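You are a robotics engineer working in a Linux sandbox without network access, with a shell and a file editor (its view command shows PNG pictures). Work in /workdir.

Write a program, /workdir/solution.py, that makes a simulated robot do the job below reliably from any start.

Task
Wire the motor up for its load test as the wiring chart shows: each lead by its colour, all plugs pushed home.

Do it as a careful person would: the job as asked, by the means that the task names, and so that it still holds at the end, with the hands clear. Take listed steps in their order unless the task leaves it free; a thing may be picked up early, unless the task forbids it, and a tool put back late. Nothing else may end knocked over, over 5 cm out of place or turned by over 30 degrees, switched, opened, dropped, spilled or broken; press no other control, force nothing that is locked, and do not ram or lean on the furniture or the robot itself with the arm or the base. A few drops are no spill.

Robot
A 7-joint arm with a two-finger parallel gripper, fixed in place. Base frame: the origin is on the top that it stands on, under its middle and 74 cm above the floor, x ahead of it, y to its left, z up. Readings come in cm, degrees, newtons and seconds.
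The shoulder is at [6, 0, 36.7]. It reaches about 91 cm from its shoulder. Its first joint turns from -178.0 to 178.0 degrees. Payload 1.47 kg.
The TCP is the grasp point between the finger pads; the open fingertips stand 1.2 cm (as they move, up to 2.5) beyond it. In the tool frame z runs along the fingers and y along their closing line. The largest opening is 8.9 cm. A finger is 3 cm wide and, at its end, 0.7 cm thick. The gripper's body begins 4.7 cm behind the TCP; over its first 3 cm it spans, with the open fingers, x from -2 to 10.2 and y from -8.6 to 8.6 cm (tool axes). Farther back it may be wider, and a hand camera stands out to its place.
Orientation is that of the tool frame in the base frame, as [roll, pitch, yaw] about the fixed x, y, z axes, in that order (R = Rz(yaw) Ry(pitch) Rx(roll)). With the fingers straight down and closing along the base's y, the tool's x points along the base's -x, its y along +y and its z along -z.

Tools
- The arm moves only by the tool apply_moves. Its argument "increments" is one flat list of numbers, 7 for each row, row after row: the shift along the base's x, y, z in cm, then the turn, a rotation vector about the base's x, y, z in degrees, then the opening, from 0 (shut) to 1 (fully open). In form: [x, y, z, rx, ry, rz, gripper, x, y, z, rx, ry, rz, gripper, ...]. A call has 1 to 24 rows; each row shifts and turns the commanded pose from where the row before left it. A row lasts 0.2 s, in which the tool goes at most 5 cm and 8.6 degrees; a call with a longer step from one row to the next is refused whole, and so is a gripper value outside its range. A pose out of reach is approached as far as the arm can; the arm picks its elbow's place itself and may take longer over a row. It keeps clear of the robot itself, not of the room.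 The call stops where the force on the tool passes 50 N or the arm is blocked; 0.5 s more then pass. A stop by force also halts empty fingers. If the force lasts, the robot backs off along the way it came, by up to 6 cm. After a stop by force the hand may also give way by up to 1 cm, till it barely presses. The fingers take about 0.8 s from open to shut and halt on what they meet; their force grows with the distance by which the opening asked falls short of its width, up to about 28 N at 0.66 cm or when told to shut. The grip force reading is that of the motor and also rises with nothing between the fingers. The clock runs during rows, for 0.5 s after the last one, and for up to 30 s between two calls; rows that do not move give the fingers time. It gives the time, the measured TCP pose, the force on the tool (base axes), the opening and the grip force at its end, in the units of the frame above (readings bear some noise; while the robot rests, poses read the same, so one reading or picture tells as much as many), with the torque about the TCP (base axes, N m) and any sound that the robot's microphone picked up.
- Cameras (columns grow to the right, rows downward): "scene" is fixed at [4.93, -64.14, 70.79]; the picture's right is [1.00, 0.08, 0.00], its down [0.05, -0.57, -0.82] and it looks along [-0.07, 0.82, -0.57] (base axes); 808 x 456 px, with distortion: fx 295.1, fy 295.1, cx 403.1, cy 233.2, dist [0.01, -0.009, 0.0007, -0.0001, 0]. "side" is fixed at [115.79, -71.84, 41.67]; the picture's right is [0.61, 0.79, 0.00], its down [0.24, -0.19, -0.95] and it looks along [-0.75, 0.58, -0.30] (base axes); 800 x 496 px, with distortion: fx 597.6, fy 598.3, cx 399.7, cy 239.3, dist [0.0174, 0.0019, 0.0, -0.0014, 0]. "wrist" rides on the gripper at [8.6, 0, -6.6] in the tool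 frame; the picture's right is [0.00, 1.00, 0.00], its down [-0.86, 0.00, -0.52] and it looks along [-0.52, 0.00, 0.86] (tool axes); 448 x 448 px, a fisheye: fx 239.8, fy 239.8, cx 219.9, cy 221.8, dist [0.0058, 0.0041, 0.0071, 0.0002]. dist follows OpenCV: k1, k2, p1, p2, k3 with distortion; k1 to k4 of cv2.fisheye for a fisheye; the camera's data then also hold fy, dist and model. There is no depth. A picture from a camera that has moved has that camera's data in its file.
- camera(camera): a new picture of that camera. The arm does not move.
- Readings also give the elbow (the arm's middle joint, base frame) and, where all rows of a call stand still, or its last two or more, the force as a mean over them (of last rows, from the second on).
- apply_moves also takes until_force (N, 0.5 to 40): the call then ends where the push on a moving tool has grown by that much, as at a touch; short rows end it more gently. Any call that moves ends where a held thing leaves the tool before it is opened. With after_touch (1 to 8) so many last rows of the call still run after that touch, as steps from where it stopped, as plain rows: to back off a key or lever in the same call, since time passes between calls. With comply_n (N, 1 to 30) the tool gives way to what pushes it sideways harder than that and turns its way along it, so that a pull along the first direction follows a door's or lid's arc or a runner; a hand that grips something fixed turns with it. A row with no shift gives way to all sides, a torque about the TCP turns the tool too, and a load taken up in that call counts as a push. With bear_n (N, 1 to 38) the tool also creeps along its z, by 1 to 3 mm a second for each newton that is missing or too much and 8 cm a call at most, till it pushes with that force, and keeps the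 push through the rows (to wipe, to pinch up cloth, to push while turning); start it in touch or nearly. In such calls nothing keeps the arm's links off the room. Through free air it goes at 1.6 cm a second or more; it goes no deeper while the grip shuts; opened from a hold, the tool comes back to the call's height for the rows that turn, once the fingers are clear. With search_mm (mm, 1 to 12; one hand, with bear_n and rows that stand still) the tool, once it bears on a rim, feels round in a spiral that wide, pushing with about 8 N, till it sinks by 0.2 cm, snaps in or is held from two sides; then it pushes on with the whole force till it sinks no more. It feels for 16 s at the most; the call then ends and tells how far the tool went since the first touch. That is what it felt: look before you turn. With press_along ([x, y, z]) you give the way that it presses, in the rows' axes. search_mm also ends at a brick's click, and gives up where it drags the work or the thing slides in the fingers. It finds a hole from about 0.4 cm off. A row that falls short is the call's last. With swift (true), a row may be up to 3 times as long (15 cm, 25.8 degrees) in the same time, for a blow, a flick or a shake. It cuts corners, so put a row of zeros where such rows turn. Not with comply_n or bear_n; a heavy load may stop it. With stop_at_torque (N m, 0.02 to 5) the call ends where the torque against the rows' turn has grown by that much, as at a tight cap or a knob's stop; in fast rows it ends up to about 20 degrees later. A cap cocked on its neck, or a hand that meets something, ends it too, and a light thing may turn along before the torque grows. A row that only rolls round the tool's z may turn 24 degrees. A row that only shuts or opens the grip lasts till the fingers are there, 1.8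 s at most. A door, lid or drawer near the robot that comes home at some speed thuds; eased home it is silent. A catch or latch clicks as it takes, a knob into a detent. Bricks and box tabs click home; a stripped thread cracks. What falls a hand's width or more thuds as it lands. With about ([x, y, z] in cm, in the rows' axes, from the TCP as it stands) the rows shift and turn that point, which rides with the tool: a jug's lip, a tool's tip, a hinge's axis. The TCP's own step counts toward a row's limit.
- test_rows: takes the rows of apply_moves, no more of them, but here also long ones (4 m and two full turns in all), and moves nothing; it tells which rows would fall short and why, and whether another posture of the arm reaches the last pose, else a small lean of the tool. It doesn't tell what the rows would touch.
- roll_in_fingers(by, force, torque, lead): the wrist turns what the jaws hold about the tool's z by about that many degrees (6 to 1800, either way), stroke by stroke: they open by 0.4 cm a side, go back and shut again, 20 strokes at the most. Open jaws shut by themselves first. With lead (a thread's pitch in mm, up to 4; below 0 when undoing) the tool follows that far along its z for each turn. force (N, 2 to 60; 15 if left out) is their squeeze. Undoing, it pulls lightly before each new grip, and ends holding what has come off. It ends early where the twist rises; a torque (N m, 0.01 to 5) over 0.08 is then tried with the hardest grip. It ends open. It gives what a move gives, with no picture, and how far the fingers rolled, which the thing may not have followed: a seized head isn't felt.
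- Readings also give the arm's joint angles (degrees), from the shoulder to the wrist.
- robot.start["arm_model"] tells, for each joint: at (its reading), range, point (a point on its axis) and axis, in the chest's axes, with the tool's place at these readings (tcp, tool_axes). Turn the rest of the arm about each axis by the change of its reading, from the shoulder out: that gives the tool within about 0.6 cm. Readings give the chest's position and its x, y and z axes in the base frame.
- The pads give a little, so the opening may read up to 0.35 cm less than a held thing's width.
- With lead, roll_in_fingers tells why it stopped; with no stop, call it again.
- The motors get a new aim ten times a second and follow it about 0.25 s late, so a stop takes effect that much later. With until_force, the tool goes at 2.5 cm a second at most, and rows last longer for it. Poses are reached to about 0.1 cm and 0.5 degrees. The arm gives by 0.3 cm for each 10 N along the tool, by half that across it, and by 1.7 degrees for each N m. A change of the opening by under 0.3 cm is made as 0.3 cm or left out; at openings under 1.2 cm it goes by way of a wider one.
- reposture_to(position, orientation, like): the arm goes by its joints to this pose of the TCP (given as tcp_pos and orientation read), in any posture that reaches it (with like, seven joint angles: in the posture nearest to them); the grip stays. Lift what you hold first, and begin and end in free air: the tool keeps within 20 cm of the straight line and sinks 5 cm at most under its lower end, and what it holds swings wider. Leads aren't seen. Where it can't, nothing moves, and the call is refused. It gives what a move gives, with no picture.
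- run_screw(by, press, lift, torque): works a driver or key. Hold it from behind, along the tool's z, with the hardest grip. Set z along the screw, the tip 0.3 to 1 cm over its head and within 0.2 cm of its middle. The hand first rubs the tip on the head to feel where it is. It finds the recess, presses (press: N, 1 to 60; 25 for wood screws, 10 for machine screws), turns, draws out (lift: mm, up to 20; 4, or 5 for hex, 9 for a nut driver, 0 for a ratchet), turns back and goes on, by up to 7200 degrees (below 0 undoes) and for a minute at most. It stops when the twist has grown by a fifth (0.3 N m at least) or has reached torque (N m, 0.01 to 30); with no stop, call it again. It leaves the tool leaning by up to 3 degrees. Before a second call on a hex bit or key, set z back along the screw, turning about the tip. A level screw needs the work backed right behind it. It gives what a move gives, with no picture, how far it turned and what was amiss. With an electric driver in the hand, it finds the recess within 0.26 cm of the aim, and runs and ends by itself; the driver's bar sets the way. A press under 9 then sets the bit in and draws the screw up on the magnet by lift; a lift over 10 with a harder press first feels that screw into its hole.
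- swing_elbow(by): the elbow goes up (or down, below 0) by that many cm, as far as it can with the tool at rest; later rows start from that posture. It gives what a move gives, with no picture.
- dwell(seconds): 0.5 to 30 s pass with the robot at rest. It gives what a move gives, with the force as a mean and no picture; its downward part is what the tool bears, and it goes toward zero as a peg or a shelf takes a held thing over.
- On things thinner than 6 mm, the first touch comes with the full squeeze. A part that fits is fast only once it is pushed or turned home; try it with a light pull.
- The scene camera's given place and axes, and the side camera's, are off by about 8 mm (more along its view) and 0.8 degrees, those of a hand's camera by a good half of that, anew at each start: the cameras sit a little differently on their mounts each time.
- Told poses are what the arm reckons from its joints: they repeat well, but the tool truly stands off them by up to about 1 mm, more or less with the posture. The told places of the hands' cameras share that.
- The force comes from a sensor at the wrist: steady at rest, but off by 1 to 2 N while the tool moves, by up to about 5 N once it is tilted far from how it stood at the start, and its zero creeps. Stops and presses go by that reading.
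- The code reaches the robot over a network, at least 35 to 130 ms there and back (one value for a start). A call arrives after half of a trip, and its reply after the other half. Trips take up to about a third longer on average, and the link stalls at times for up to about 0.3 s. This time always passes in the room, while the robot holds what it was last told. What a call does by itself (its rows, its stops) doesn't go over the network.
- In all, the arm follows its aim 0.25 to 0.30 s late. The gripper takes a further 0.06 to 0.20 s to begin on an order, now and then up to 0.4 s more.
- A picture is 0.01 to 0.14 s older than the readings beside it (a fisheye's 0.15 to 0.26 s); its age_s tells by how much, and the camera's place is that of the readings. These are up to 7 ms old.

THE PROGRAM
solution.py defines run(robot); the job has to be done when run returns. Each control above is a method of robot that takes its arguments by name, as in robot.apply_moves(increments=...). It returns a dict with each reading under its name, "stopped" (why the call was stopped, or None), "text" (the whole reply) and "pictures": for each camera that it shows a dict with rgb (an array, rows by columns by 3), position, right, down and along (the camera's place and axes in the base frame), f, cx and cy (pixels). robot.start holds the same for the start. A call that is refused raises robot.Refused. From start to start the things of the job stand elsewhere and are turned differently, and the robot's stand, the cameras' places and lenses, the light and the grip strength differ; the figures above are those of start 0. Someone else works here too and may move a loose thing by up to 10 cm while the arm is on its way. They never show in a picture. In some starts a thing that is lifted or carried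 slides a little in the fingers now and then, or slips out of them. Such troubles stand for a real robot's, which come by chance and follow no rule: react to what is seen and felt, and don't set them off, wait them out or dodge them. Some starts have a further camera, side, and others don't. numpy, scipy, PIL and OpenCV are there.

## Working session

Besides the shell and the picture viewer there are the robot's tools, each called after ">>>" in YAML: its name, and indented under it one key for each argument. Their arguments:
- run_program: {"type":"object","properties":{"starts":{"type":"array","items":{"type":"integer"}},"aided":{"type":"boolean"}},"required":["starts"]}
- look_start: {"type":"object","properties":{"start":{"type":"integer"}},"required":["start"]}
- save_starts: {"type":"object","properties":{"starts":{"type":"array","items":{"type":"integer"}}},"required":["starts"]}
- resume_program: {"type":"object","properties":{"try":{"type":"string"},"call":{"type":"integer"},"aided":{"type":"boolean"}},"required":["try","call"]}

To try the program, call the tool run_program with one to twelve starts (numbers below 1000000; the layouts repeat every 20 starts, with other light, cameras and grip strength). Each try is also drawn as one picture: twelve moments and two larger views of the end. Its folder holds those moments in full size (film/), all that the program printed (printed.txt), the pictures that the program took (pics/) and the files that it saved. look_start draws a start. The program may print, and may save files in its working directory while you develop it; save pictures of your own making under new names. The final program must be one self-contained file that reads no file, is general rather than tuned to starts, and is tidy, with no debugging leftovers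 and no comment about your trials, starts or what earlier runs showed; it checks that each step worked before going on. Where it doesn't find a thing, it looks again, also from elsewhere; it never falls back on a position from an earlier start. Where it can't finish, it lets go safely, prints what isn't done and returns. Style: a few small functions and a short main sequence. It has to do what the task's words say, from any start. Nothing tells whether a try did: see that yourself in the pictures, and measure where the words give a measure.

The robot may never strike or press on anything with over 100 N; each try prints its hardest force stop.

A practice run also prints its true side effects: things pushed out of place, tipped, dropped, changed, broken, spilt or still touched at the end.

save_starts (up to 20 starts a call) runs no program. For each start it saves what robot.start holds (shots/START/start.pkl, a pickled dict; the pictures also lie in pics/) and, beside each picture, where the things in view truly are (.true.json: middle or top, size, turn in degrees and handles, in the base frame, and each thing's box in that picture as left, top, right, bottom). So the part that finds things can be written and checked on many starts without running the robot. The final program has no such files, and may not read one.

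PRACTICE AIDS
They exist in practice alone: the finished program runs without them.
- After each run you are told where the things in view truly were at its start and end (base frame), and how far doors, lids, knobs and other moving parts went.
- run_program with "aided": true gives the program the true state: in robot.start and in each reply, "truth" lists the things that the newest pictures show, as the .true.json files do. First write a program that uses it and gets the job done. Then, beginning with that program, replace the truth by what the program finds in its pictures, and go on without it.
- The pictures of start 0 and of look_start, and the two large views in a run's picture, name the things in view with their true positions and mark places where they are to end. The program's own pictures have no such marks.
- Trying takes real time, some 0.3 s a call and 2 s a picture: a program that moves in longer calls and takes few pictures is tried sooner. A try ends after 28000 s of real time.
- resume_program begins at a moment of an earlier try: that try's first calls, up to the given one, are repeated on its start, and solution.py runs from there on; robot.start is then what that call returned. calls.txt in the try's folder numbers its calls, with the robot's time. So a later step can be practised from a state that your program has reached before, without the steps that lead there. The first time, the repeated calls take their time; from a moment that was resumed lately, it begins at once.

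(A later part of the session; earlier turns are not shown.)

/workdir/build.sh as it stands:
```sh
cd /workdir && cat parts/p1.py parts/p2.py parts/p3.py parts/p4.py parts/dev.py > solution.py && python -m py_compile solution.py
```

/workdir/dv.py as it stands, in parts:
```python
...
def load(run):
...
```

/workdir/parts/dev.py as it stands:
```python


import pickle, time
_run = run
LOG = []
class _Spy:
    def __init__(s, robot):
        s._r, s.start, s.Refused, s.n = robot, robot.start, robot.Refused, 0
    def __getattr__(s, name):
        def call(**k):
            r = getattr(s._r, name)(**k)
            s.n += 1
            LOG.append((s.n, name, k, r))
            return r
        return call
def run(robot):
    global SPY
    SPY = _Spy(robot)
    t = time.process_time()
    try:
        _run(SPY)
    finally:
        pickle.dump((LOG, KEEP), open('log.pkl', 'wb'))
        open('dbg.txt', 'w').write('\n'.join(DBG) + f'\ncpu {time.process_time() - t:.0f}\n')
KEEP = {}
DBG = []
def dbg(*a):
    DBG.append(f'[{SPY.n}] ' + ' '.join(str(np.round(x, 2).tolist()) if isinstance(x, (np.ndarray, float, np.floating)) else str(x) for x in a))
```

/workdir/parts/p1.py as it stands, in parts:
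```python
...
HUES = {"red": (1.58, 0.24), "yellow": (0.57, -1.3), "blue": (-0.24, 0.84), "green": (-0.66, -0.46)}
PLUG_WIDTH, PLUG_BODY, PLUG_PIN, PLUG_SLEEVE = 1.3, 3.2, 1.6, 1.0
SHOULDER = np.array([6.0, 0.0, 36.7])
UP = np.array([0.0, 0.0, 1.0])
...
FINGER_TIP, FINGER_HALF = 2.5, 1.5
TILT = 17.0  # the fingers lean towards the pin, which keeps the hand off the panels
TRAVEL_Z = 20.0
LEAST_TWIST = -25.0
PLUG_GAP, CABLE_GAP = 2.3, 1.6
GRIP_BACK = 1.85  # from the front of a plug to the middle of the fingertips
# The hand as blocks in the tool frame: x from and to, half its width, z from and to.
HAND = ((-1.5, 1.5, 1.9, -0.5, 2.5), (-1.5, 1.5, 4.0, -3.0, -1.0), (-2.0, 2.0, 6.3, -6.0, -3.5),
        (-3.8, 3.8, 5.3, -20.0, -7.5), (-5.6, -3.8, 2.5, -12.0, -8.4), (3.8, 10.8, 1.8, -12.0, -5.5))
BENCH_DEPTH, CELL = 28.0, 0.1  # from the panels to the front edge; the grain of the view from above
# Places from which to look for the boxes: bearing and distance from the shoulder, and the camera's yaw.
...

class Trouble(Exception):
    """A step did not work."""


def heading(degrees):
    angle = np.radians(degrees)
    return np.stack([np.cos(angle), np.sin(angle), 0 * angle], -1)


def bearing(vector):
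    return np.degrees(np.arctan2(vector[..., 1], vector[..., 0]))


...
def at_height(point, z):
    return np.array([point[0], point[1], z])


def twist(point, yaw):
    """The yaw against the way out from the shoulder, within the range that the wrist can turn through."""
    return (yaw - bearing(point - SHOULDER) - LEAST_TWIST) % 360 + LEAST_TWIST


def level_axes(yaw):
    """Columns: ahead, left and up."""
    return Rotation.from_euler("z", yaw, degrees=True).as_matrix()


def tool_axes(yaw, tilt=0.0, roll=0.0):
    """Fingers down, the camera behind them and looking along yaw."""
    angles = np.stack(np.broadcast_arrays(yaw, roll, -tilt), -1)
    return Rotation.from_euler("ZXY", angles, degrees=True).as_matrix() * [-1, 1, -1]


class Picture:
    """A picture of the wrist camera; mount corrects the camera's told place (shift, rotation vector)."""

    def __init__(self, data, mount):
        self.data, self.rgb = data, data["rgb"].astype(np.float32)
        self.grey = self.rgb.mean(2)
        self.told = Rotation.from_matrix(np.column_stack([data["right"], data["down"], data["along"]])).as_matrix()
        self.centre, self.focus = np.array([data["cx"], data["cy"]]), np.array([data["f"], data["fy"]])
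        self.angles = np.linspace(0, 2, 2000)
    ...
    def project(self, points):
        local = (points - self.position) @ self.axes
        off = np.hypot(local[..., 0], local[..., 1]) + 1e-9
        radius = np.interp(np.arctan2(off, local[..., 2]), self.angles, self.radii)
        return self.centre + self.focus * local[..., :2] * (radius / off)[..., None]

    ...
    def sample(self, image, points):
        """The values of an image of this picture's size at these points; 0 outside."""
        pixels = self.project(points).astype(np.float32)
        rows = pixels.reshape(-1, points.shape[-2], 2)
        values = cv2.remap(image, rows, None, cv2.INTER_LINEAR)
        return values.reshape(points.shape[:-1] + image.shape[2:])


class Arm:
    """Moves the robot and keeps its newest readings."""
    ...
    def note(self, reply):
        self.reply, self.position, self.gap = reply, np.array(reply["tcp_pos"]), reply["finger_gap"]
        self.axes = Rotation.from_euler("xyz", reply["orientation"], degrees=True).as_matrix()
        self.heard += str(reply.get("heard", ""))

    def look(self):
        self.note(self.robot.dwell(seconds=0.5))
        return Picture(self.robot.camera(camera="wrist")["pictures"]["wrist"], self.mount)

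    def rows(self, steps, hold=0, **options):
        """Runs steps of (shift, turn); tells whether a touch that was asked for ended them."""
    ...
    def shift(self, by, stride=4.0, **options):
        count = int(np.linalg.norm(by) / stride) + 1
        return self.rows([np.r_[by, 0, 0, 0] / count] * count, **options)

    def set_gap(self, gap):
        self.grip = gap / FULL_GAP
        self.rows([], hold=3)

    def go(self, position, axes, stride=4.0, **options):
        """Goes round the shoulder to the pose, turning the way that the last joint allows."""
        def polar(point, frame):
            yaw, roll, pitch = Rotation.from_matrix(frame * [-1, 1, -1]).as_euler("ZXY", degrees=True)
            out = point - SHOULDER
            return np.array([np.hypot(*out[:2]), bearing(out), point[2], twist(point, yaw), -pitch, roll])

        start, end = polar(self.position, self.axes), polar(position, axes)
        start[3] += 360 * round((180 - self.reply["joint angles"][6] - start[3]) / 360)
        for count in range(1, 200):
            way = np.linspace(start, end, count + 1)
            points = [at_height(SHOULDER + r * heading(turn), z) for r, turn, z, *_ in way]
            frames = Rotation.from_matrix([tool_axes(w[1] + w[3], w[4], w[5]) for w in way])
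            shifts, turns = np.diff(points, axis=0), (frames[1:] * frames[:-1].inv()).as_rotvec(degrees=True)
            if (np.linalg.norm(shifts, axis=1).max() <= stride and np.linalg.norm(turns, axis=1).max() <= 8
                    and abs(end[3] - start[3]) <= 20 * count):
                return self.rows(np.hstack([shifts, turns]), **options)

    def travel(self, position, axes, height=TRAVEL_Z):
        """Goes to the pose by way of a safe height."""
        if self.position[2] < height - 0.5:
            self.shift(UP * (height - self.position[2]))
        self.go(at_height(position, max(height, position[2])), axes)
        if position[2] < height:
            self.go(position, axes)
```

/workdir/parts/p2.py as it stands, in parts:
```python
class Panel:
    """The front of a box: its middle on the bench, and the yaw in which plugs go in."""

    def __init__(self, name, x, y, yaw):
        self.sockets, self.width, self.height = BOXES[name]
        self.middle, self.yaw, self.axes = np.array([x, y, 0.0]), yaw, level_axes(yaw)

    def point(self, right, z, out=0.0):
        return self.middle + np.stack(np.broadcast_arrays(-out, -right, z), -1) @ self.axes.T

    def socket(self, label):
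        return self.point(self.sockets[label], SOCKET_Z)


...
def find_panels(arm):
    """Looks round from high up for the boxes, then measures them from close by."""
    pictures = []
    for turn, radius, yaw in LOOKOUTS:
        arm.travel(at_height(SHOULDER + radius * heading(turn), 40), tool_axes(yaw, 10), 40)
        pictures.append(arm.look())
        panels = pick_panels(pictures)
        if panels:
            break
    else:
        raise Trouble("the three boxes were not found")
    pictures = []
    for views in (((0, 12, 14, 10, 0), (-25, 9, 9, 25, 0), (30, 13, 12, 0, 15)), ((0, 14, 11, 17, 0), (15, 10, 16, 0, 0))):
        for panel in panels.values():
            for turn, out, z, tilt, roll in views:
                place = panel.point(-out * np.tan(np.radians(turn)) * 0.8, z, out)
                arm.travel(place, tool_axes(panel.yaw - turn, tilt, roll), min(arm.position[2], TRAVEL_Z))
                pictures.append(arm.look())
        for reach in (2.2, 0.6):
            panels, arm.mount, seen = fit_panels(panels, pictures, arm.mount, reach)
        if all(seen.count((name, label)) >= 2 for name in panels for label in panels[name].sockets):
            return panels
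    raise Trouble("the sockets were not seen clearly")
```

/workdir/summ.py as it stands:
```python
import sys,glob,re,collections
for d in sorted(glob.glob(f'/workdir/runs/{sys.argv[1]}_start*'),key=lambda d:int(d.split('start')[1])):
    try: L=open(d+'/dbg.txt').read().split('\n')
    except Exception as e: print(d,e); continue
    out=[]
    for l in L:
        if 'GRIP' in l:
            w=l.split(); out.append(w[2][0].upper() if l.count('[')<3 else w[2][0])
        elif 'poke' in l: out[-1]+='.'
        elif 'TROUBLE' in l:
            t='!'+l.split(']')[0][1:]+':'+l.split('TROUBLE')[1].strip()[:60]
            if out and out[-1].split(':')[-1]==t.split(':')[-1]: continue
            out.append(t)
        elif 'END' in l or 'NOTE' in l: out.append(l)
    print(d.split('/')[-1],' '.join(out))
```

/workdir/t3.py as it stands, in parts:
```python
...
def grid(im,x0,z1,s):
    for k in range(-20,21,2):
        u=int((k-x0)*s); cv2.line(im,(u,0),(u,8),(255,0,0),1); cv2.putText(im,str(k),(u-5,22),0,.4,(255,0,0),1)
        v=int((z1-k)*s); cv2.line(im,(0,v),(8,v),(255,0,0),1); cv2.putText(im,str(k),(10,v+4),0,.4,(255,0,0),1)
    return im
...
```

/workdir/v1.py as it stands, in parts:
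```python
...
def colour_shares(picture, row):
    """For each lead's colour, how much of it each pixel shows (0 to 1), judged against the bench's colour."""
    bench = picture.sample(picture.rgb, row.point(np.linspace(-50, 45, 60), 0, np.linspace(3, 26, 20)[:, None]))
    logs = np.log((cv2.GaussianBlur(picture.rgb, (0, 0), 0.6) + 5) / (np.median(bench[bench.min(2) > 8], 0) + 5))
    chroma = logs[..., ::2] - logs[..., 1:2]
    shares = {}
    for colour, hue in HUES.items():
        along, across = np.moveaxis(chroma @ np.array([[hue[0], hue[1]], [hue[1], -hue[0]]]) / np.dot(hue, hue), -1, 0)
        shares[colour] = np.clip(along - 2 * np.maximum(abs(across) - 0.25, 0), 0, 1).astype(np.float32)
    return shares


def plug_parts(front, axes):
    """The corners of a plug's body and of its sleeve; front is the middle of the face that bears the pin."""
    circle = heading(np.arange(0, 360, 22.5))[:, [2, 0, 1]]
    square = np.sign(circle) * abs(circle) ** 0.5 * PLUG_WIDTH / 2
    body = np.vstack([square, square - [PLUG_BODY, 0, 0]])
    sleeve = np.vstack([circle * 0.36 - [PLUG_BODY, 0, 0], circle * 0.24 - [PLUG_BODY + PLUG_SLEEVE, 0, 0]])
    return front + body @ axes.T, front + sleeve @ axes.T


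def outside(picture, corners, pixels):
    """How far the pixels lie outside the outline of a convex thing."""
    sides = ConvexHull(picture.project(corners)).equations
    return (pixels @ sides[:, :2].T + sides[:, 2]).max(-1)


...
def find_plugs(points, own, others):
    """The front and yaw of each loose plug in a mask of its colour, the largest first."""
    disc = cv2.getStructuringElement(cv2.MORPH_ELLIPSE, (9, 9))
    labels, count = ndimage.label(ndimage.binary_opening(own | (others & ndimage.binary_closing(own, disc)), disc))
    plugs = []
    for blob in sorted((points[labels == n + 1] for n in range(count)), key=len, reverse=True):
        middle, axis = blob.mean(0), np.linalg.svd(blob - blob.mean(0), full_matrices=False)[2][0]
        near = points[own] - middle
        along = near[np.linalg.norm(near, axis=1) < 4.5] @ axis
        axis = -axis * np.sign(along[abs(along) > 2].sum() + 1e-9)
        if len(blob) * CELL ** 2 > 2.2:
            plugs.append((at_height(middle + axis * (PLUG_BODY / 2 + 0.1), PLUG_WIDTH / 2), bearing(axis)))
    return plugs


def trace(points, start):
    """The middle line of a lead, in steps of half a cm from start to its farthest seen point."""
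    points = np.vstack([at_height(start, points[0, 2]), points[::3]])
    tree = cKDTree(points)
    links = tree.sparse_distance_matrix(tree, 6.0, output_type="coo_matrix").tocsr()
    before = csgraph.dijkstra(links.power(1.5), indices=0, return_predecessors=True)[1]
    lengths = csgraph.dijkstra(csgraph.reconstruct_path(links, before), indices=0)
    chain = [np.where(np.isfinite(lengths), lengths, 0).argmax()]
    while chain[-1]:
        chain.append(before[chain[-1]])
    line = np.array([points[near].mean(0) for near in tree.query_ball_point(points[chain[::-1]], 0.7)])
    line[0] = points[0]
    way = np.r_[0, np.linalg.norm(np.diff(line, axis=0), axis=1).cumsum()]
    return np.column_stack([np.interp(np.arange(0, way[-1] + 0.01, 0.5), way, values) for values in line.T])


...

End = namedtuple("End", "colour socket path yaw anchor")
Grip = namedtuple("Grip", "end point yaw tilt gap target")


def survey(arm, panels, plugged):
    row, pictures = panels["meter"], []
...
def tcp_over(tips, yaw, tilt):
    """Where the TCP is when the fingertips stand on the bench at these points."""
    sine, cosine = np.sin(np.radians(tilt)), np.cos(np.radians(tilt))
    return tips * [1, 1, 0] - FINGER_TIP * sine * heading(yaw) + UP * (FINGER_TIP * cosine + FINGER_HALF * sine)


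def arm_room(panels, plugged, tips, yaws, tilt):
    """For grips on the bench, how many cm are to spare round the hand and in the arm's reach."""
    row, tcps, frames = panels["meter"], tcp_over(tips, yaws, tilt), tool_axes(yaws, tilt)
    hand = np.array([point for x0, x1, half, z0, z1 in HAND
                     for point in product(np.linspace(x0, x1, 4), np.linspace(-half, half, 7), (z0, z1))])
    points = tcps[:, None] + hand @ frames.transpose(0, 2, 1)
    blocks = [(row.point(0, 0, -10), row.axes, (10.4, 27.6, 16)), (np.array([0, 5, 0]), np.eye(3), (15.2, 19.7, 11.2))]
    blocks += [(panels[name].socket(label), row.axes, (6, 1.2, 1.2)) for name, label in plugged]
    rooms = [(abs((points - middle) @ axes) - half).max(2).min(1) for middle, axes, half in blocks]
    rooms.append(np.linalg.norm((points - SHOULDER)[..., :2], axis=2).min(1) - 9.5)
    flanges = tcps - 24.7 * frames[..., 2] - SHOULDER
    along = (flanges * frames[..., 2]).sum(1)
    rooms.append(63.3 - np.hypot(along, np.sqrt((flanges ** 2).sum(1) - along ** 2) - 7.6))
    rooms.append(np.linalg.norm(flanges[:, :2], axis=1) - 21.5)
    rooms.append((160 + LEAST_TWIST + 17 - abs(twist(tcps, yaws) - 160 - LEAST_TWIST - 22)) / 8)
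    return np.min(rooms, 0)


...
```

View /workdir/view/a.png

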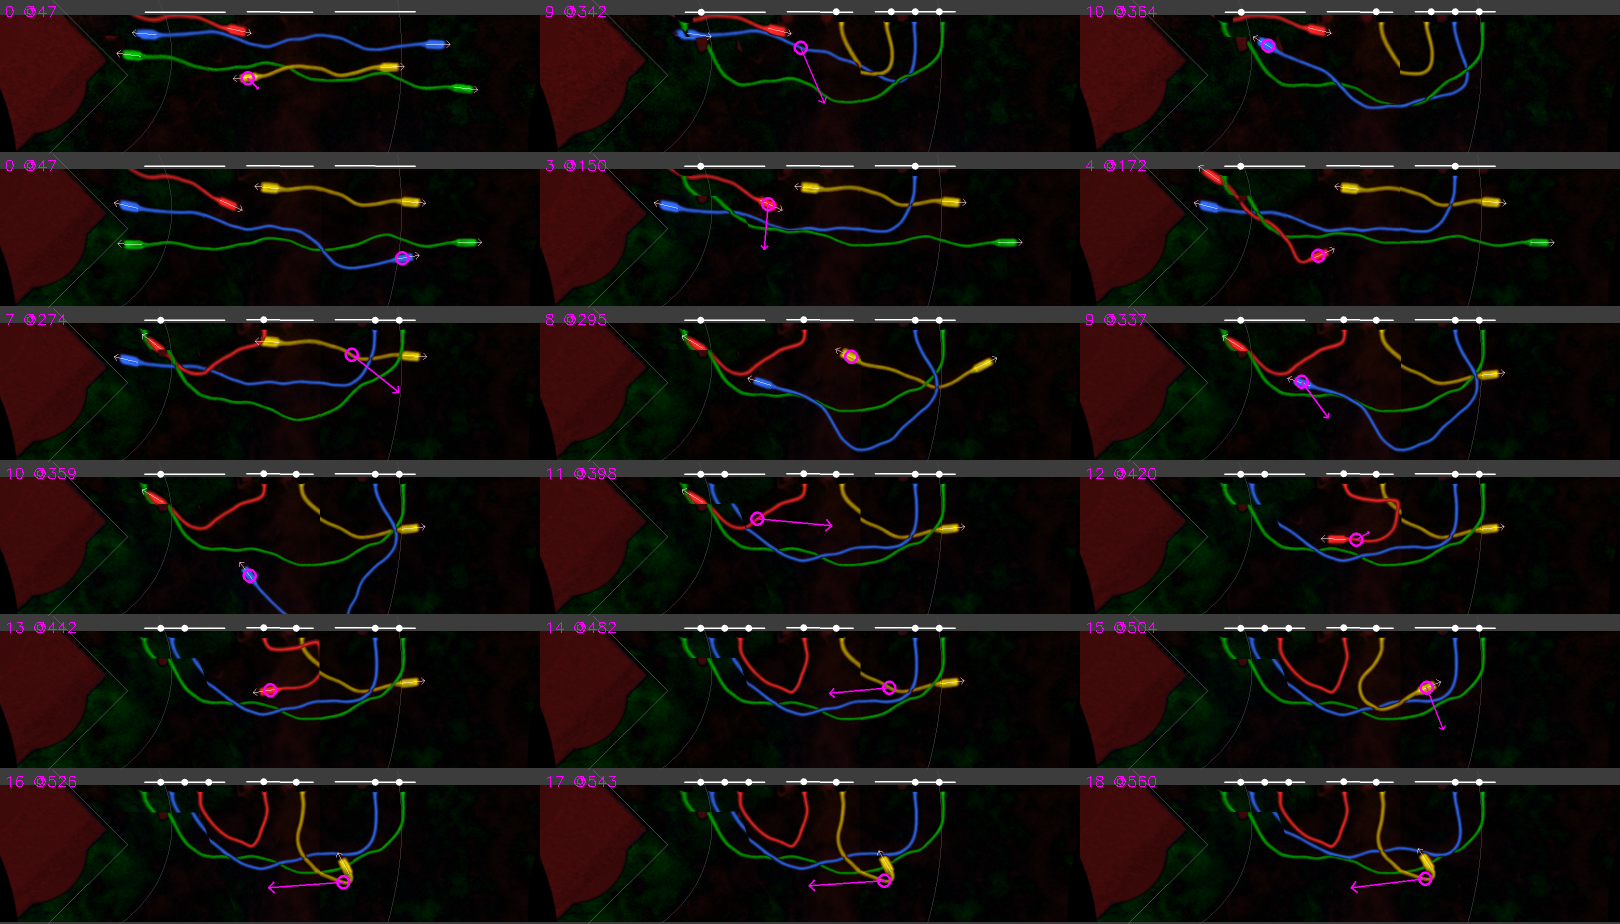

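```bash
cd /workdir
python - <<'E'
s=open('parts/p1.py').read()
a=s.index("    def go(self, position, axes"); b=s.index("class Panel") if "class Panel" in s else len(s)
s=s[:a]+'''    def go(self, position, axes, stride=4.0, **options):
        """Goes straight to the pose, turning the way that the wrist allows."""
        start, end = lean(self.position, self.axes), lean(position, axes)
        start[0] += 360 * round((bearing(self.position - SHOULDER) + 180 - self.reply["joint angles"][6] - start[0]) / 360)
        count = int(max(np.linalg.norm(position - self.position) / stride, abs(end - start).sum() / 8)) + 1
        frames = Rotation.from_matrix(tool_axes(*np.linspace(start, end, count + 1).T))
        turns = (frames[1:] * frames[:-1].inv()).as_rotvec(degrees=True)
        return self.rows([np.r_[(position - self.position) / count, turn] for turn in turns], **options)

    def travel(self, position, axes, height=TRAVEL_Z):
        """Goes to the pose by way of a safe height, where the arm takes up a posture with its elbow on top."""
        if self.position[2] < height - 0.5:
            self.shift(UP * (height - self.position[2]))
        above = at_height(position, max(self.position[2], position[2]))
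        turn, reach = bearing(position - SHOULDER), np.linalg.norm((position - SHOULDER)[:2]) - 38
        like = [turn, 1.8 * reach, 0, 145 - 2 * reach, 0, 45, min(180 + turn - lean(position, axes)[0], 170)]
        try:
            self.note(self.robot.reposture_to(position=above.tolist(), like=[float(angle) for angle in like],
                                              orientation=Rotation.from_matrix(axes).as_euler("xyz", degrees=True).tolist()))
        except self.robot.Refused as refusal:
            dbg('NOTE refused', above, str(refusal)[:200])
            self.go(above, axes)
        if above[2] > position[2] + 0.5 and self.go(position, axes, until_force=8):
            raise Trouble("the hand met something on its way down")
'''
s=s.replace('''class Picture:''','''def lean(position, axes):
    """The yaw, tilt and roll of a pose, the yaw counted as the wrist can turn."""
    yaw, roll, pitch = Rotation.from_matrix(axes * [-1, 1, -1]).as_euler("ZXY", degrees=True)
    return np.array([bearing(position - SHOULDER) + twist(position, yaw), -pitch, roll])


class Picture:''')
s=s.replace('''# The hand as blocks in the tool frame: x from and to, half its width, z from and to.
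HAND = ((-1.5, 1.5, 1.9, -0.5, 2.5), (-1.5, 1.5, 4.0, -3.0, -1.0), (-2.0, 2.0, 6.3, -6.0, -3.5),
        (-3.8, 3.8, 5.3, -20.0, -7.5), (-5.6, -3.8, 2.5, -12.0, -8.4), (3.8, 10.8, 1.8, -12.0, -5.5))''','''# The hand as blocks in the tool frame: x from and to, z from and to, half its width, and how that grows with the gap.
HAND = ((-1.5, 1.5, -0.5, 2.5, 0.7, 0.5), (-1.5, 1.5, -3.0, -1.0, 2.8, 0.5), (-2.0, 2.0, -6.0, -3.5, 5.3, 0.45),
        (-3.8, 3.8, -20.0, -7.5, 5.3, 0), (-5.6, -3.8, -12.0, -8.4, 2.5, 0), (3.8, 10.8, -12.0, -5.5, 1.8, 0))''')
open('parts/p1.py','w').write(s)
s=open('parts/p2.py').read()
s=s.replace("tool_axes(yaw, 10), 40)","tool_axes(yaw, 10), 47)").replace(", min(arm.position[2], TRAVEL_Z))",")")
open('parts/p2.py','w').write(s)
E
cat > parts/p3.py <<'E'


def colour_shares(picture, row):
    """For each lead's colour, how much of it each pixel shows (0 to 1), judged against the bench's colour."""
    bench = picture.sample(picture.rgb, row.point(np.linspace(-50, 45, 60), 0, np.linspace(3, 26, 20)[:, None]))
    logs = np.log((cv2.GaussianBlur(picture.rgb, (0, 0), 0.6) + 5) / (np.median(bench[bench.min(2) > 8], 0) + 5))
    chroma = logs[..., ::2] - logs[..., 1:2]
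    shares = {}
    for colour, hue in HUES.items():
        along, across = np.moveaxis(chroma @ np.array([[hue[0], hue[1]], [hue[1], -hue[0]]]) / np.dot(hue, hue), -1, 0)
        shares[colour] = np.clip(along - 2 * np.maximum(abs(across) - 0.25, 0), 0, 1).astype(np.float32)
    return shares


def plug_parts(front, axes):
    """The corners of a plug's body and of its sleeve; front is the middle of the face that bears the pin."""
    circle, back = heading(np.arange(0, 360, 22.5))[:, [2, 0, 1]], np.array([-1, 0, 0])
    square = np.sign(circle) * abs(circle) ** 0.65 * PLUG_WIDTH / 2
    body = np.vstack([square, square + (PLUG_BODY - 0.2) * back, 0.75 * square + PLUG_BODY * back])
    sleeve = np.vstack([0.36 * circle + PLUG_BODY * back, 0.24 * circle + (PLUG_BODY + PLUG_SLEEVE) * back])
    return front + body @ axes.T, front + sleeve @ axes.T


def outside(picture, corners, pixels):
    """How far the pixels lie outside the outline of a convex thing."""
    sides = ConvexHull(picture.project(corners)).equations
    return (pixels @ sides[:, :2].T + sides[:, 2]).max(-1)


def fit_plug(picture, row, colour, front, axes, slack):
    """Fits a plug's outline to its colour: the shift ahead, left and up, the yaw and the pitch; and the misfit."""
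    shares = colour_shares(picture, row)
    covered = np.max([shares[name] for name in shares if name != colour], 0) > 0.4
    light = shares[colour] * cv2.GaussianBlur(picture.rgb, (0, 0), 0.6).max(2)
    filled = light / np.maximum(ndimage.maximum_filter(light, 7), 1) * (ndimage.maximum_filter(shares[colour], 3) > 0.35)

    def parts(values):
        turn = Rotation.from_euler("ZY", [values[3], -values[4]], degrees=True).as_matrix()
        return plug_parts(front + axes @ values[:3], axes @ turn)

    def errors(values):
        distance = np.min([outside(picture, part, pixels) for part in parts(values)], 0)
        return np.r_[expit(-distance / blur) - seen, values / slack]

    values = np.zeros(5)
    for margin, blur in ((14, 2.0), (5, 0.7)):
        pixels = np.argwhere(~covered)[:, ::-1]
        pixels = pixels[outside(picture, parts(values)[0], pixels) < margin]
        seen = np.clip(filled[pixels[:, 1], pixels[:, 0]] * 1.6 - 0.3, 0, 1)
        values = least_squares(errors, values, x_scale=slack, max_nfev=25).x
    return values, (errors(values) ** 2).sum() / (seen.sum() + 1)


def find_plugs(points, own, others):
    """The front and yaw of each loose plug in a mask of its colour, the largest first."""
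    disc = cv2.getStructuringElement(cv2.MORPH_ELLIPSE, (9, 9))
    labels, count = ndimage.label(ndimage.binary_opening(own | (others & ndimage.binary_closing(own, disc)), disc))
    plugs = []
    for blob in sorted((points[labels == n + 1] for n in range(count)), key=len, reverse=True):
        middle, axis = blob.mean(0), np.linalg.svd(blob - blob.mean(0), full_matrices=False)[2][0]
        near = points[own] - middle
        along = near[np.linalg.norm(near, axis=1) < 4.5] @ axis
        axis = -axis * np.sign(along[abs(along) > 2].sum() + 1e-9)
        if len(blob) * CELL ** 2 > 2.2:
            plugs.append((at_height(middle + axis * (PLUG_BODY / 2 + 0.1), PLUG_WIDTH / 2), bearing(axis)))
    return plugs


def trace(points, start):
    """The middle line of a lead, in steps of half a cm from start to its farthest seen point."""
    points = np.vstack([at_height(start, points[0, 2]), points[::3]])
    tree = cKDTree(points)
    links = tree.sparse_distance_matrix(tree, 6.0, output_type="coo_matrix").tocsr()
    before = csgraph.dijkstra(links.power(1.5), indices=0, return_predecessors=True)[1]
    lengths = csgraph.dijkstra(csgraph.reconstruct_path(links, before), indices=0)
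    chain = [np.where(np.isfinite(lengths), lengths, 0).argmax()]
    while chain[-1]:
        chain.append(before[chain[-1]])
    line = np.array([points[near].mean(0) for near in tree.query_ball_point(points[chain[::-1]], 0.7)])
    line[0] = points[0]
    way = np.r_[0, np.linalg.norm(np.diff(line, axis=0), axis=1).cumsum()]
    return np.column_stack([np.interp(np.arange(0, way[-1] + 0.01, 0.5), way, values) for values in line.T])


def from_above(panels, pictures, plugged, heights):
    """For each height, the points of a level grid before the boxes and the colours' shares there."""
    row, layers = panels["meter"], []
    for picture in pictures:
        layers.append(np.dstack(list(colour_shares(picture, row).values())))
        pixels = np.indices(picture.grey.shape).T[..., ::-1].transpose(1, 0, 2)
        for socket in plugged:
            layers[-1][outside(picture, plug_parts(hole_of(panels, socket), row.axes)[0], pixels) < 3] = 0
    for z in heights:
        points = row.point(np.arange(-56, 52, CELL), z, np.arange(0.6, BENCH_DEPTH, CELL)[:, None])
        costs = []
        for picture in pictures:
            x, y = np.moveaxis(picture.project(points) - picture.centre, -1, 0)
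            cost = np.where((abs(x) > 215) | (y < -215) | (np.hypot(x, y) > 255), 100, np.where(y > 45, 3, 1))
            costs.append(cost * np.linalg.norm(points - picture.position, axis=2))
        shares = np.array([picture.sample(layer, points) for picture, layer in zip(pictures, layers)])
        yield points, np.take_along_axis(shares, np.argmin(costs, 0)[None, ..., None], 0)[0]


def hole_of(panels, socket):
    return panels[socket[0]].socket(socket[1])


def tcp_over(tips, axes, gap):
    """Where the TCP is when the fingertips stand on the bench at these points."""
    corner = FINGER_HALF * abs(axes[..., 2, :1]) + (gap / 2 + 0.7) * abs(axes[..., 2, 1:2])
    return tips * [1, 1, 0] - FINGER_TIP * axes[..., 2] + UP * corner


class Bench:
    """The leads in front of the boxes, and the room that the hand has among them."""

    def __init__(self, panels, pictures, plugged):
        self.panels, self.row, self.plugged = panels, panels["meter"], plugged
        (points, shares), (high_points, high_shares) = from_above(panels, pictures, plugged, (0.5, 3.5))
        self.cable, self.plugs, self.raised = {}, {}, {}
        for index, colour in enumerate(HUES):
            labels = ndimage.label(shares[..., index] > 0.4, np.ones((3, 3)))[0]
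            self.cable[colour] = points[(labels > 0) & (np.bincount(labels.ravel())[labels] > 25)]
            self.plugs[colour] = find_plugs(points, shares[..., index] > 0.5, shares.max(2) > 0.3)
            high = high_points[high_shares[..., index] > 0.5]
            holes = [hole_of(panels, socket) for socket in CHART[colour] if socket in plugged]
            self.raised[colour] = high[distances(holes, high) < (13 if len(holes) == 2 else 10)]
        self.shares = shares

    def out(self, points):
        return (self.row.middle - points) @ self.row.axes[:, 0]

    def loose_ends(self, colour):
        """The lead's ends that are still to be plugged in; yaw is None where the plug is out of sight."""
        free, cable = [socket for socket in CHART[colour] if socket not in self.plugged], self.cable[colour]
        if not free or len(cable) < 50:
            return []
        anchor = next((hole_of(self.panels, socket) - 4.2 * self.row.axes[:, 0]
                       for socket in CHART[colour] if socket in self.plugged), None)
        found = [(trace(cable, front), yaw) for front, yaw in self.plugs[colour][:len(free)]]
        if len(found) < len(free):
            first = found[0][0][0] if found else cable[0] if anchor is None else anchor
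            found.append((trace(cable, trace(cable, first)[-1]), None))
        return [End(colour, free[0 if (path[0] - path[-1]) @ self.row.axes[:, 1] > 0 else -1], path, yaw, anchor)
                for path, yaw in found]

    def arm_room(self, tips, axes, gap):
        """For grips on the bench, how many cm are to spare round the hand and in the arm's reach."""
        tcps = tcp_over(tips, axes, gap)
        hand = np.array([point for x0, x1, z0, z1, half, growth in HAND for point in
                         product(np.linspace(x0, x1, 4), np.linspace(-1, 1, 7) * (half + growth * gap), (z0, z1))])
        points = tcps[:, None] + hand @ np.swapaxes(axes, -1, -2)
        blocks = [(self.row.point(0, 0, -10), self.row.axes, (10.3, 27.6, 16)), STAND]
        blocks += [(hole_of(self.panels, socket), self.row.axes, (6, 1.2, 1.2)) for socket in self.plugged]
        rooms = [(abs((points - middle) @ frame) - half).max(2).min(1) for middle, frame, half in blocks]
        flanges = tcps - FLANGE * axes[..., 2] - SHOULDER
        along = (flanges * axes[..., 2]).sum(1)
        turn = twist(tcps, bearing(-axes[..., 0]))
        return np.min([*rooms, np.linalg.norm((points - SHOULDER)[..., :2], axis=2).min(1) - COLUMN,
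                       REACH - np.hypot(along, np.sqrt((flanges ** 2).sum(1) - along ** 2) - WRIST),
                       np.linalg.norm(flanges[:, :2], axis=1) - FOLDED,
                       (turn - LEAST_TWIST - 15) / 10, (LEAST_TWIST + 345 - turn) / 10], 0)

    def finger_room(self, colour, tips, yaws, gap, as_it_lies=True):
        """For grips on a lead, how many cm are to spare between the open fingers and the cables near by."""
        sole = np.array(list(product(np.linspace(-1.3, 1.3, 5), np.linspace(-1, 1, 7) * (gap / 2 + 0.45), [0])))
        points = tips[:, None] + sole @ level_axes(yaws[:, None]).transpose(0, 2, 1)
        others = [name for name in HUES if name != colour]
        rooms = [distances(np.vstack([self.cable[name] for name in others]), points).min(1) - 0.45,
                 distances(np.vstack([self.raised[name] for name in others]), points).min(1) - 1.2]
        if as_it_lies:
            rooms.append(3 * distances(self.cable[colour], points[:, abs(sole[:, 1]) > gap / 2]).min(1) - 0.75)
        return np.min(rooms, 0)

    def plug_room(self, colour, fronts, yaws, as_it_lies=True):
        """The room that there is for taking plugs which lie so, and for turning them to the panels the short way."""
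        tips = fronts - GRIP_BACK * heading(yaws)
        turn = bearing(tips - SHOULDER) + twist(tips, yaws) - self.row.yaw
        return np.min([self.arm_room(tips, tool_axes(yaws, TILT), PLUG_GAP), (190 - turn) / 10,
                       self.finger_room(colour, tips, yaws, PLUG_GAP, as_it_lies)], 0)
E
cat > parts/p4.py <<'E'


def plan_drag(bench, end, spot, flip):
    """The best pull from this spot of a lead: the plug trails behind it, to where it can be taken."""
    point, gap = end.path[spot], PLUG_GAP if spot < 8 else CABLE_GAP
    yaw = bearing(end.path[spot - 3] - end.path[spot + 3]) + flip
    if bench.arm_room(point[None], tool_axes(yaw), gap)[0] < 0:
        return None
    crowding = max(-bench.finger_room(end.colour, point[None], np.array([yaw]), gap)[0], 0)
    length = np.linalg.norm(end.path[0] - point) + (3 if end.yaw is None else 0)
    angles, pulls = (grid.ravel() for grid in np.meshgrid(np.arange(-105, 106, 15), np.arange(3, 25, 3)))
    ways = bearing(point - end.path[0]) + angles
    targets = point + pulls[:, None] * heading(ways)
    yaws = ways + 180 - 2 * np.degrees(np.arctan(np.tan(np.radians(angles / 2)) * np.exp(-pulls / max(length, 4))))
    fronts = targets + length * heading(yaws)
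    fine = bench.arm_room(targets, tool_axes(yaws + flip), gap) > 0
    fine &= (abs(twist(targets, yaws + flip) - twist(point, yaw)) < 150) & (bench.out(targets) < BENCH_DEPTH - 6)
    loops = np.vstack([points for name, points in bench.raised.items() if name != end.colour])
    fine &= distances(loops, np.linspace(point, targets, 9)[1:]).min(0) > 2
    if end.anchor is not None:
        leash = max(np.linalg.norm(point - end.anchor), (len(end.path) - spot) / 2 - 7)
        fine &= np.linalg.norm(targets - end.anchor, axis=1) < leash
    room = np.minimum(bench.plug_room(end.colour, fronts, yaws, False), 1.5 + length / 10)
    costs = 0.05 * pulls + 0.1 * length + 0.005 * abs(angles) - room + 2 * (room < 0) + 0.1 * np.maximum(bench.out(targets) - 16, 0)
    best = np.where(fine, costs, np.inf).argmin()
    if fine.any():
        return Grip(2.5 + costs[best] + 12 * (crowding > 0) + 10 * crowding, drag, end, point, tool_axes(yaw), gap,
                    (targets[best], tool_axes(yaws[best] + flip)))


def plan_rake(bench, end):
    """A stroke of the shut fingers that brings a lead away from the panels."""
    ahead, axes = bench.row.axes[:, 0], tool_axes(bench.row.yaw + 90, 0, -RAKE_ROLL)
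    thickness = np.where(np.arange(len(end.path)) < 7, 1.3, 0.45)
    tips = end.path + (0.75 + thickness)[:, None] * ahead
    fine = (bench.arm_room(tips, axes, 0) > 0) & (bench.out(end.path) < 7) & (np.arange(len(tips)) > 2)
    best = np.where(fine, bench.out(end.path), 0).argmax()
    if fine.any():
        return Grip(9, rake, end, tips[best], axes, 0, (tips[best] - (9 - bench.out(end.path[best])) * ahead, axes))


def plan_grips(bench, colour):
    """The ways to get on with a lead, each with its cost. An end that lies badly is best seen to first."""
    ends, grips = bench.loose_ends(colour), []
    rooms = [-9 if end.yaw is None else bench.plug_room(colour, end.path[:1], np.array([end.yaw]))[0] for end in ends]
    for end, room in zip(ends, rooms):
        if room > 0:
            cost = 5 * (min(rooms) <= 0) + 0.01 * np.linalg.norm(end.path[-1] - hole_of(bench.panels, end.socket))
            tips = end.path[0] - GRIP_BACK * heading(end.yaw)
            grips.append(Grip(cost, plug_in, end, tips, tool_axes(end.yaw, TILT), PLUG_GAP, None))
        spots = [*([] if end.yaw is None else [3]), *range(12, min(len(end.path) - 11, 70), 3)]
        if room < 0.3:
            grips += [plan_drag(bench, end, spot, flip) for spot in spots for flip in (0, 180)] + [plan_rake(bench, end)]
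    return [grip for grip in grips if grip]


def choose_grip(bench, tried):
    """The cheapest grip; the short leads go first, and a spot counts for less each time that it is tried."""
    grips = [grip._replace(cost=grip.cost + 3 * rank + 4 * sum(
        old.use is grip.use and np.linalg.norm(old.point - grip.point) < 2.5 for old in tried))
        for rank, colour in enumerate(CHART) for grip in plan_grips(bench, colour)]
    if not grips:
        raise Trouble("no loose lead is within reach")
    return min(grips, key=lambda grip: grip.cost)


def aim(bench, picture, grip):
    """The grip, set right by a close picture."""
    colour, near = grip.end.colour, Bench(bench.panels, [picture], bench.plugged)
    if grip.use is plug_in:
        front, axes = grip.end.path[0] + 0.15 * UP, level_axes(grip.end.yaw)
        values, misfit = fit_plug(picture, bench.row, colour, front, axes, [1, 1, 0.001, 20, 0.01])
        dbg('aim', colour, values, 'misfit', misfit)
        front, yaw = front + axes @ values[:3], grip.end.yaw + values[3]
        if misfit < 0.25 and near.plug_room(colour, front[None], np.array([yaw]))[0] > -0.3:
            return grip._replace(point=front - GRIP_BACK * heading(yaw), axes=tool_axes(yaw, TILT))
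    else:
        part = near.cable[colour][np.linalg.norm(near.cable[colour] - grip.point, axis=1) < 1.6]
        if len(part) > 50 and near.arm_room(part.mean(0)[None], grip.axes, grip.gap)[0] > -0.3:
            dbg('aim cable', part.mean(0) - grip.point)
            return grip._replace(point=part.mean(0))
    raise Trouble(f"the {colour} lead does not lie as it seemed to")


def come_down(arm, tcp, axes):
    if not arm.go(tcp + 1.5 * UP, axes, until_force=5):
        arm.go(tcp, axes, stride=0.2, until_force=3)
    dbg('down', arm.position - tcp, arm.reply['contact_force'], arm.reply['joint angles'])
    if np.linalg.norm(arm.position - tcp) > 0.3:
        raise Trouble("the fingers did not get all the way down")


def shut(arm, gap):
    """Shuts the fingers and checks that they hold a plug, or a cable, as the gap suits."""
    arm.set_gap(0)
    dbg('gap', arm.gap)
    if not (1.1 < arm.gap < 1.5 if gap == PLUG_GAP else 0.1 < arm.gap < 1.0):
        arm.set_gap(gap)
        raise Trouble("the fingers missed the lead")


def take(arm, bench, grip):
    arm.set_gap(grip.gap)
    arm.travel(tcp_over(grip.point, grip.axes, grip.gap) + 6 * UP, grip.axes)
    grip = aim(bench, arm.look(), grip)
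    come_down(arm, tcp_over(grip.point, grip.axes, grip.gap) + UP * GRIP_Z * (grip.gap == PLUG_GAP), grip.axes)
    shut(arm, grip.gap)


def carry(arm, position, axes):
    if arm.go(position, axes, until_force=7):
        raise Trouble("the lead is caught")


def drag(arm, bench, grip):
    take(arm, bench, grip)
    carry(arm, arm.position + 2 * UP, grip.axes)
    carry(arm, tcp_over(*grip.target, grip.gap) + 2 * UP, grip.target[1])


def rake(arm, bench, grip):
    arm.set_gap(0)
    arm.travel(tcp_over(grip.point, grip.axes, 0) + 6 * UP, grip.axes)
    come_down(arm, tcp_over(grip.point, grip.axes, 0) + 0.05 * UP, grip.axes)
    carry(arm, tcp_over(*grip.target, 0) + 0.05 * UP, grip.axes)
    carry(arm, arm.position + 1.5 * grip.axes[:, 2] * [1, 1, -1], grip.axes)


def held_plug(position, axes):
    """The front and axes of a plug that sits in the fingers as it was taken from the bare bench."""
    level = axes @ tool_axes(0, TILT).T
    tcp = tcp_over(np.array([-GRIP_BACK, 0, 0]), tool_axes(0, TILT), 0) + GRIP_Z * UP
    return position + level @ (UP * PLUG_WIDTH / 2 - tcp), level


def press_in(arm, hole, ahead, pin):
    """Pushes the pin at the hole, giving way to the side; tells how deep it went. Unless it is home, backs off."""
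    arm.rows([], hold=3)
    rest, rest_torque = np.array(arm.reply["mean force"]), np.array(arm.reply["ft_torque"])
    force, moment, arm.heard = np.zeros(3), np.zeros(3), ""
    for steps in range(1, 25):
        step = 0.3 * ahead + 0.03 * (force - (force @ ahead) * ahead)
        turn = np.clip(8 * (moment - (moment @ ahead) * ahead), -1.5, 1.5)
        arm.rows([np.r_[step, turn]], hold=2, about=(hole - arm.position).tolist())
        force = arm.reply["mean force"] - rest
        moment = arm.reply["ft_torque"] - rest_torque - np.cross(hole + 0.4 * ahead - arm.position, force) / 100
        depth = (arm.position + arm.axes @ pin - hole) @ ahead
        dbg('  push', depth, force @ level_axes(bearing(ahead)), moment, arm.heard)
        if "snap" in arm.heard:
            arm.shift((force @ ahead) / 14 * ahead, hold=1)
            return True, depth
        if -force @ ahead > (28 if depth > 0.6 else 8) or depth > PLUG_PIN + 0.3:
            break
    arm.shift(-0.3 * steps * ahead, stride=0.6)
    return False, depth


def insert(arm, bench, end):
    """Sees how the plug sits in the fingers, then feels for the socket until the plug snaps home."""
    hole, frame = hole_of(bench.panels, end.socket), bench.panels[end.socket[0]].axes
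    picture, (front, level), ahead = arm.look(), held_plug(arm.position, arm.axes), frame[:, 0]
    values, misfit = fit_plug(picture, bench.row, end.colour, front, level, [0.002, 0.3, 1, 0.01, 20])
    rise, pitch = values[2] + PLUG_PIN * np.radians(values[4]), values[4]
    dbg('held', values, 'rise', rise, 'misfit', misfit)
    if misfit > 0.12 or abs(rise) > 0.7 or not -12 < pitch < 9:
        return False
    askew = abs(rise) > 0.3 or abs(pitch) > 5
    pin = (front + level @ [PLUG_PIN, 0, rise * askew] - arm.position) @ arm.axes
    axes = tool_axes(bearing(ahead), TILT - min(pitch * askew, 3))
    for left, up in POKES:
        dbg('poke', left, up)
        carry(arm, hole + frame @ [-0.5, left, up * -np.sign(rise)] - axes @ pin, axes)
        if press_in(arm, hole, ahead, pin)[0]:
            return True
    return False


def plug_in(arm, bench, grip):
    end, hole = grip.end, hole_of(bench.panels, grip.end.socket)
    yaw, ahead = bench.panels[end.socket[0]].yaw, bench.panels[end.socket[0]].axes[:, 0]
    axes = tool_axes(yaw, TILT)
    home = hole - held_plug(np.zeros(3), axes)[0]
    take(arm, bench, grip)
    carry(arm, arm.position + 6 * UP, arm.axes)
    carry(arm, arm.position - max(9 - bench.out(arm.position), 0) * ahead, arm.axes)
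    carry(arm, home - 7 * ahead + 3 * UP, axes)
    carry(arm, home - 3 * ahead, axes)
    if insert(arm, bench, end):
        arm.set_gap(PLUG_GAP)
        arm.shift(-0.5 * ahead)
        return
    fronts = hole + np.array(list(product(np.arange(-15, -3.0), np.arange(-5, 6.0), [0]))) @ bench.row.axes.T
    rooms = np.minimum(bench.plug_room(end.colour, fronts, np.full(len(fronts), yaw), False), 1.5)
    carry(arm, home - 4 * ahead + 2 * UP, axes)
    carry(arm, home + fronts[(rooms - 0.05 * bench.out(fronts)).argmax()] - hole + 2 * UP, axes)
    raise Trouble(f"the {end.colour} plug did not go in")


def push_home(arm, panels, socket, short):
    """Takes hold of a plug that stands short of home in its socket, and pushes it in."""
    hole, ahead, axes = hole_of(panels, socket), panels[socket[0]].axes[:, 0], tool_axes(panels[socket[0]].yaw, TILT)
    tcp = hole - short * ahead - held_plug(np.zeros(3), axes)[0]
    arm.travel(tcp + 4 * UP, axes)
    come_down(arm, tcp, axes)
    shut(arm, PLUG_GAP)
    press_in(arm, hole, ahead, (hole + (PLUG_PIN - short) * ahead - tcp) @ axes)
    arm.set_gap(PLUG_GAP)


def let_go(arm):
    """Lays down what the fingers hold and lifts the hand, working it loose if a cable hangs on it."""
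    if arm.grip == 0 and arm.gap > 0.1:
        arm.shift(UP * (tcp_over(arm.position, arm.axes, 0)[2] + 0.2 - arm.position[2]), stride=0.4, until_force=3)
        arm.set_gap(PLUG_GAP if arm.gap > 1 else CABLE_GAP)
    low = arm.position
    for gap in (0, 4, 0, 4):
        if not arm.shift(UP * max(TRAVEL_Z - arm.position[2], 0.1), until_force=5):
            return
        dbg('NOTE hooked', arm.position, arm.reply['contact_force'])
        arm.go(low + 0.5 * UP, arm.axes, until_force=5)
        arm.set_gap(gap)


def survey(arm, panels):
    """Pictures from above of the bench and the sockets."""
    row, pictures = panels["meter"], []
    for place in sorted(row.point(np.array([-23, -1, 20]), TRAVEL_Z, 6), key=lambda p: np.linalg.norm(p - arm.position)):
        while np.linalg.norm((place - SHOULDER)[:2]) < 25:
            place = place - 0.5 * row.axes[:, 1] - 0.2 * row.axes[:, 0]
        arm.travel(place, tool_axes(row.yaw, -10))
        pictures.append(arm.look())
    return pictures


def plugs_in_sockets(panels, pictures):
    """For each socket that holds a plug of the right colour, how far that stands short of home."""
    found = {}
    for colour, sockets in CHART.items():
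        for socket in sockets:
            hole = hole_of(panels, socket)
            picture = min(pictures, key=lambda p: np.linalg.norm(p.position - hole))
            values, misfit = fit_plug(picture, panels["meter"], colour, hole, panels[socket[0]].axes, [2, 0.05, 0.02, 3, 1])
            if misfit < 0.5: dbg('  seen', socket, values, misfit)
            if misfit < 0.3 and -values[0] < PLUG_PIN:
                found[socket] = -values[0]
    return found


def run(robot):
    arm = Arm(robot)
    panels = find_panels(arm)
    KEEP['mount'] = arm.mount; KEEP['panels'] = {n: [*p.middle[:2], p.yaw] for n, p in panels.items()}; KEEP['steps'] = []
    tried, plugged = [], {}
    for _ in range(30):
        try:
            pictures = survey(arm, panels)
            plugged = plugs_in_sockets(panels, pictures)
            short = [socket for socket in plugged if plugged[socket] > 0.35]
            KEEP['steps'].append([SPY.n, list(plugged), None])
            if short:
                dbg('NOTE short', short)
                push_home(arm, panels, short[0], plugged[short[0]])
            elif len(plugged) == 8:
                break
            else:
                bench = Bench(panels, pictures, plugged)
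                grip = choose_grip(bench, tried)
                tried.append(grip)
                KEEP['steps'][-1][2] = (grip.end.colour, grip.point, 0, grip.target)
                dbg('GRIP', grip.end.colour, grip.use.__name__, grip.end.socket, 'cost', grip.cost, grip.point, lean(grip.point, grip.axes), 'n', len(plugged))
                grip.use(arm, bench, grip)
        except Trouble as trouble:
            dbg('TROUBLE', trouble)
        let_go(arm)
    dbg('END', len(plugged))
E
python - <<'E'
s=open('/workdir/parts/p1.py').read()
s=s.replace('''class Trouble(Exception):''','''End = namedtuple("End", "colour socket path yaw anchor")
Grip = namedtuple("Grip", "cost use end point axes gap target")


class Trouble(Exception):''')
s=s.replace('''def twist(point''','''def distances(things, points):
    """How far each point is from the nearest of the things, seen from above."""
    return cKDTree(np.vstack([np.reshape(things, (-1, 3)), [1000, 0, 0]])[:, :2]).query(points[..., :2])[0]


def twist(point''')
s=s.replace("LEAST_TWIST = -25.0\n",'''LEAST_TWIST = -25.0
RAKE_ROLL = 42.0
GRIP_Z = 0.1
FLANGE, WRIST, REACH, FOLDED, COLUMN = 24.7, 7.6, 63.3, 21.5, 9.5
STAND = (np.array([0, 5, 0]), np.eye(3), (15.2, 19.7, 11.2))
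POKES = ((0, 0), (0, 0.22), (0, -0.22), (0.2, 0.11), (-0.2, 0.11), (0, 0.44), (0.2, -0.11), (-0.2, -0.11), (0, -0.44))
''')
open('/workdir/parts/p1.py','w').write(s)
s=open('/workdir/summ.py').read()
s=s.replace("out.append(w[2][0].upper() if l.count('[')<3 else w[2][0])","out.append(w[2][0].upper() if w[3]=='plug_in' else w[2][0]+('~' if w[3]=='rake' else ''))").replace("elif 'END' in l or 'NOTE' in l: out.append(l)","elif 'END' in l or 'NOTE' in l or 'cpu' in l: out.append(l[:90])")
open('/workdir/summ.py','w').write(s)
E
sh build.sh
cat > t5.py <<'E'
from dv import *
for run in ['011_start%d'%s for s in (3,7,9,12,17,18)]+['014_start%d'%s for s in range(6)]:
    LOG,KEEP,panels,pics=load(run)
    ps=pics[-3:] if run<'012' else [p for p in pics if p.n<=KEEP['steps'][0][0]][-3:]
    t=time.process_time()
    b=Bench(panels,ps,[])
    out=[]
    for c in CHART:
        G=plan_grips(b,c)
        g=min(G,key=lambda g:g.cost) if G else None
        out.append(g and f"{c[0]} {g.use.__name__} {g.cost:.1f} {g.point[:2].round().astype(int)}>{g.target[0][:2].round().astype(int) if g.target else ''}")
    print(run,out,round(time.process_time()-t,1))
LOG,KEEP,panels,pics=load('014_start3')
def dbg(*a): print(*[np.round(x,2) if not isinstance(x,(str,tuple)) else x for x in a])
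import dv; dv.dbg=dbg
t=time.process_time();print(plugs_in_sockets(panels,[p for p in pics if p.n<=KEEP['steps'][15][0]][-3:]),time.process_time()-t)
E
python t5.py
```

```text
011_start3 ['r drag 2.7 [ 32 -24]>[ 18 -29]', 'y drag 1.5 [ 53 -45]>[ 47 -44]', 'b drag 1.3 [ 22 -16]>[ 25 -21]', 'g drag 1.3 [ 17 -20]>[ 21 -24]'] 4.2
011_start7 ['r drag 2.6 [39 -6]>[ 25 -12]', 'y drag 1.4 [67 -5]>[ 63 -10]', 'b drag 1.6 [ 73 -14]>[ 68 -15]', 'g drag 2.9 [ 21 -17]>[34 -8]'] 3.7
011_start9 ['r drag 2.8 [ 39 -10]>[ 27 -18]', 'y drag 2.1 [66 -9]>[ 55 -14]', 'b plug_in 0.5 [ 80 -18]>', 'g drag 2.8 [ 74 -14]>[ 62 -13]'] 2.1
011_start12 ['r drag 1.9 [40 -5]>[ 29 -14]', 'y drag 1.7 [75 -5]>[ 65 -13]', 'b drag 1.6 [ 25 -14]>[ 37 -13]', 'g drag 2.3 [ 20 -21]>[ 32 -19]'] 3.9
011_start17 ['r rake 9.0 [ 25 -13]>[ 25 -15]', 'y plug_in 0.2 [ 42 -20]>', 'b drag 1.7 [ 21 -16]>[ 28 -21]', 'g plug_in 0.6 [ 10 -30]>'] 2.0
011_start18 ['r drag 2.6 [ 31 -16]>[ 22 -28]', 'y plug_in 5.3 [ 62 -15]>', 'b plug_in 5.5 [ 18 -13]>', 'g drag 1.5 [ 72 -23]>[ 63 -23]'] 2.4
014_start0 ['r drag 1.8 [ 43 -15]>[ 34 -17]', 'y drag 4.0 [ 62 -22]>[ 39 -28]', 'b drag 2.0 [ 73 -20]>[ 66 -26]', 'g drag 2.8 [ 56 -18]>[ 34 -28]'] 4.2
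014_start1 ['r drag 3.7 [ 34 -18]>[ 11 -27]', 'y drag 2.9 [ 49 -17]>[ 67 -28]', 'b drag 1.8 [ 68 -24]>[ 59 -25]', 'g drag 1.5 [ 73 -17]>[ 69 -21]'] 5.3
014_start2 ['r rake 9.0 [ 37 -21]>[ 33 -25]', 'y drag 1.3 [ 31 -31]>[ 31 -34]', 'b drag 1.8 [ 56 -47]>[ 51 -50]', 'g drag 1.4 [ 24 -19]>[ 29 -26]'] 4.9
014_start3 ['r drag 2.5 [ 32 -24]>[ 23 -33]', 'y drag 1.4 [ 53 -45]>[ 47 -44]', 'b drag 1.3 [ 22 -16]>[ 25 -21]', 'g drag 1.3 [ 18 -21]>[ 22 -25]'] 4.1
014_start4 ['r plug_in 0.1 [ 19 -23]>', 'y drag 1.5 [ 71 -23]>[ 62 -25]', 'b drag 2.1 [ 68 -19]>[ 68 -25]', 'g plug_in 0.5 [  5 -32]>'] 2.2
014_start5 ['r drag 3.3 [ 46 -28]>[ 40 -30]', 'y rake 9.0 [ 56 -17]>[ 56 -19]', 'b drag 1.9 [ 66 -32]>[ 57 -32]', 'g plug_in 0.5 [  7 -27]>'] 2.4
  seen ('supply', 'L') [-0.07  0.02  0.   -0.08  0.02] 0.02
  seen ('meter', 'IN') [-0.09 -0.02  0.   -0.05  0.05] 0.01
  seen ('meter', 'OUT') [-0.44 -0.04 -0.   -0.68 -0.22] 0.09
  seen ('supply', 'N') [-0.28 -0.03 -0.    0.25  0.19] 0.05
  seen ('motor', 'N') [-0.16 -0.01 -0.    0.36  0.03] 0.02
{('supply', 'L'): np.float64(0.0694195764623943), ('meter', 'IN'): np.float64(0.09018994273823064), ('meter', 'OUT'): np.float64(0.44375546632278784), ('supply', 'N'): np.float64(0.28047711563754596), ('motor', 'N'): np.float64(0.1561979049317943)} 3.2488116469999966
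```

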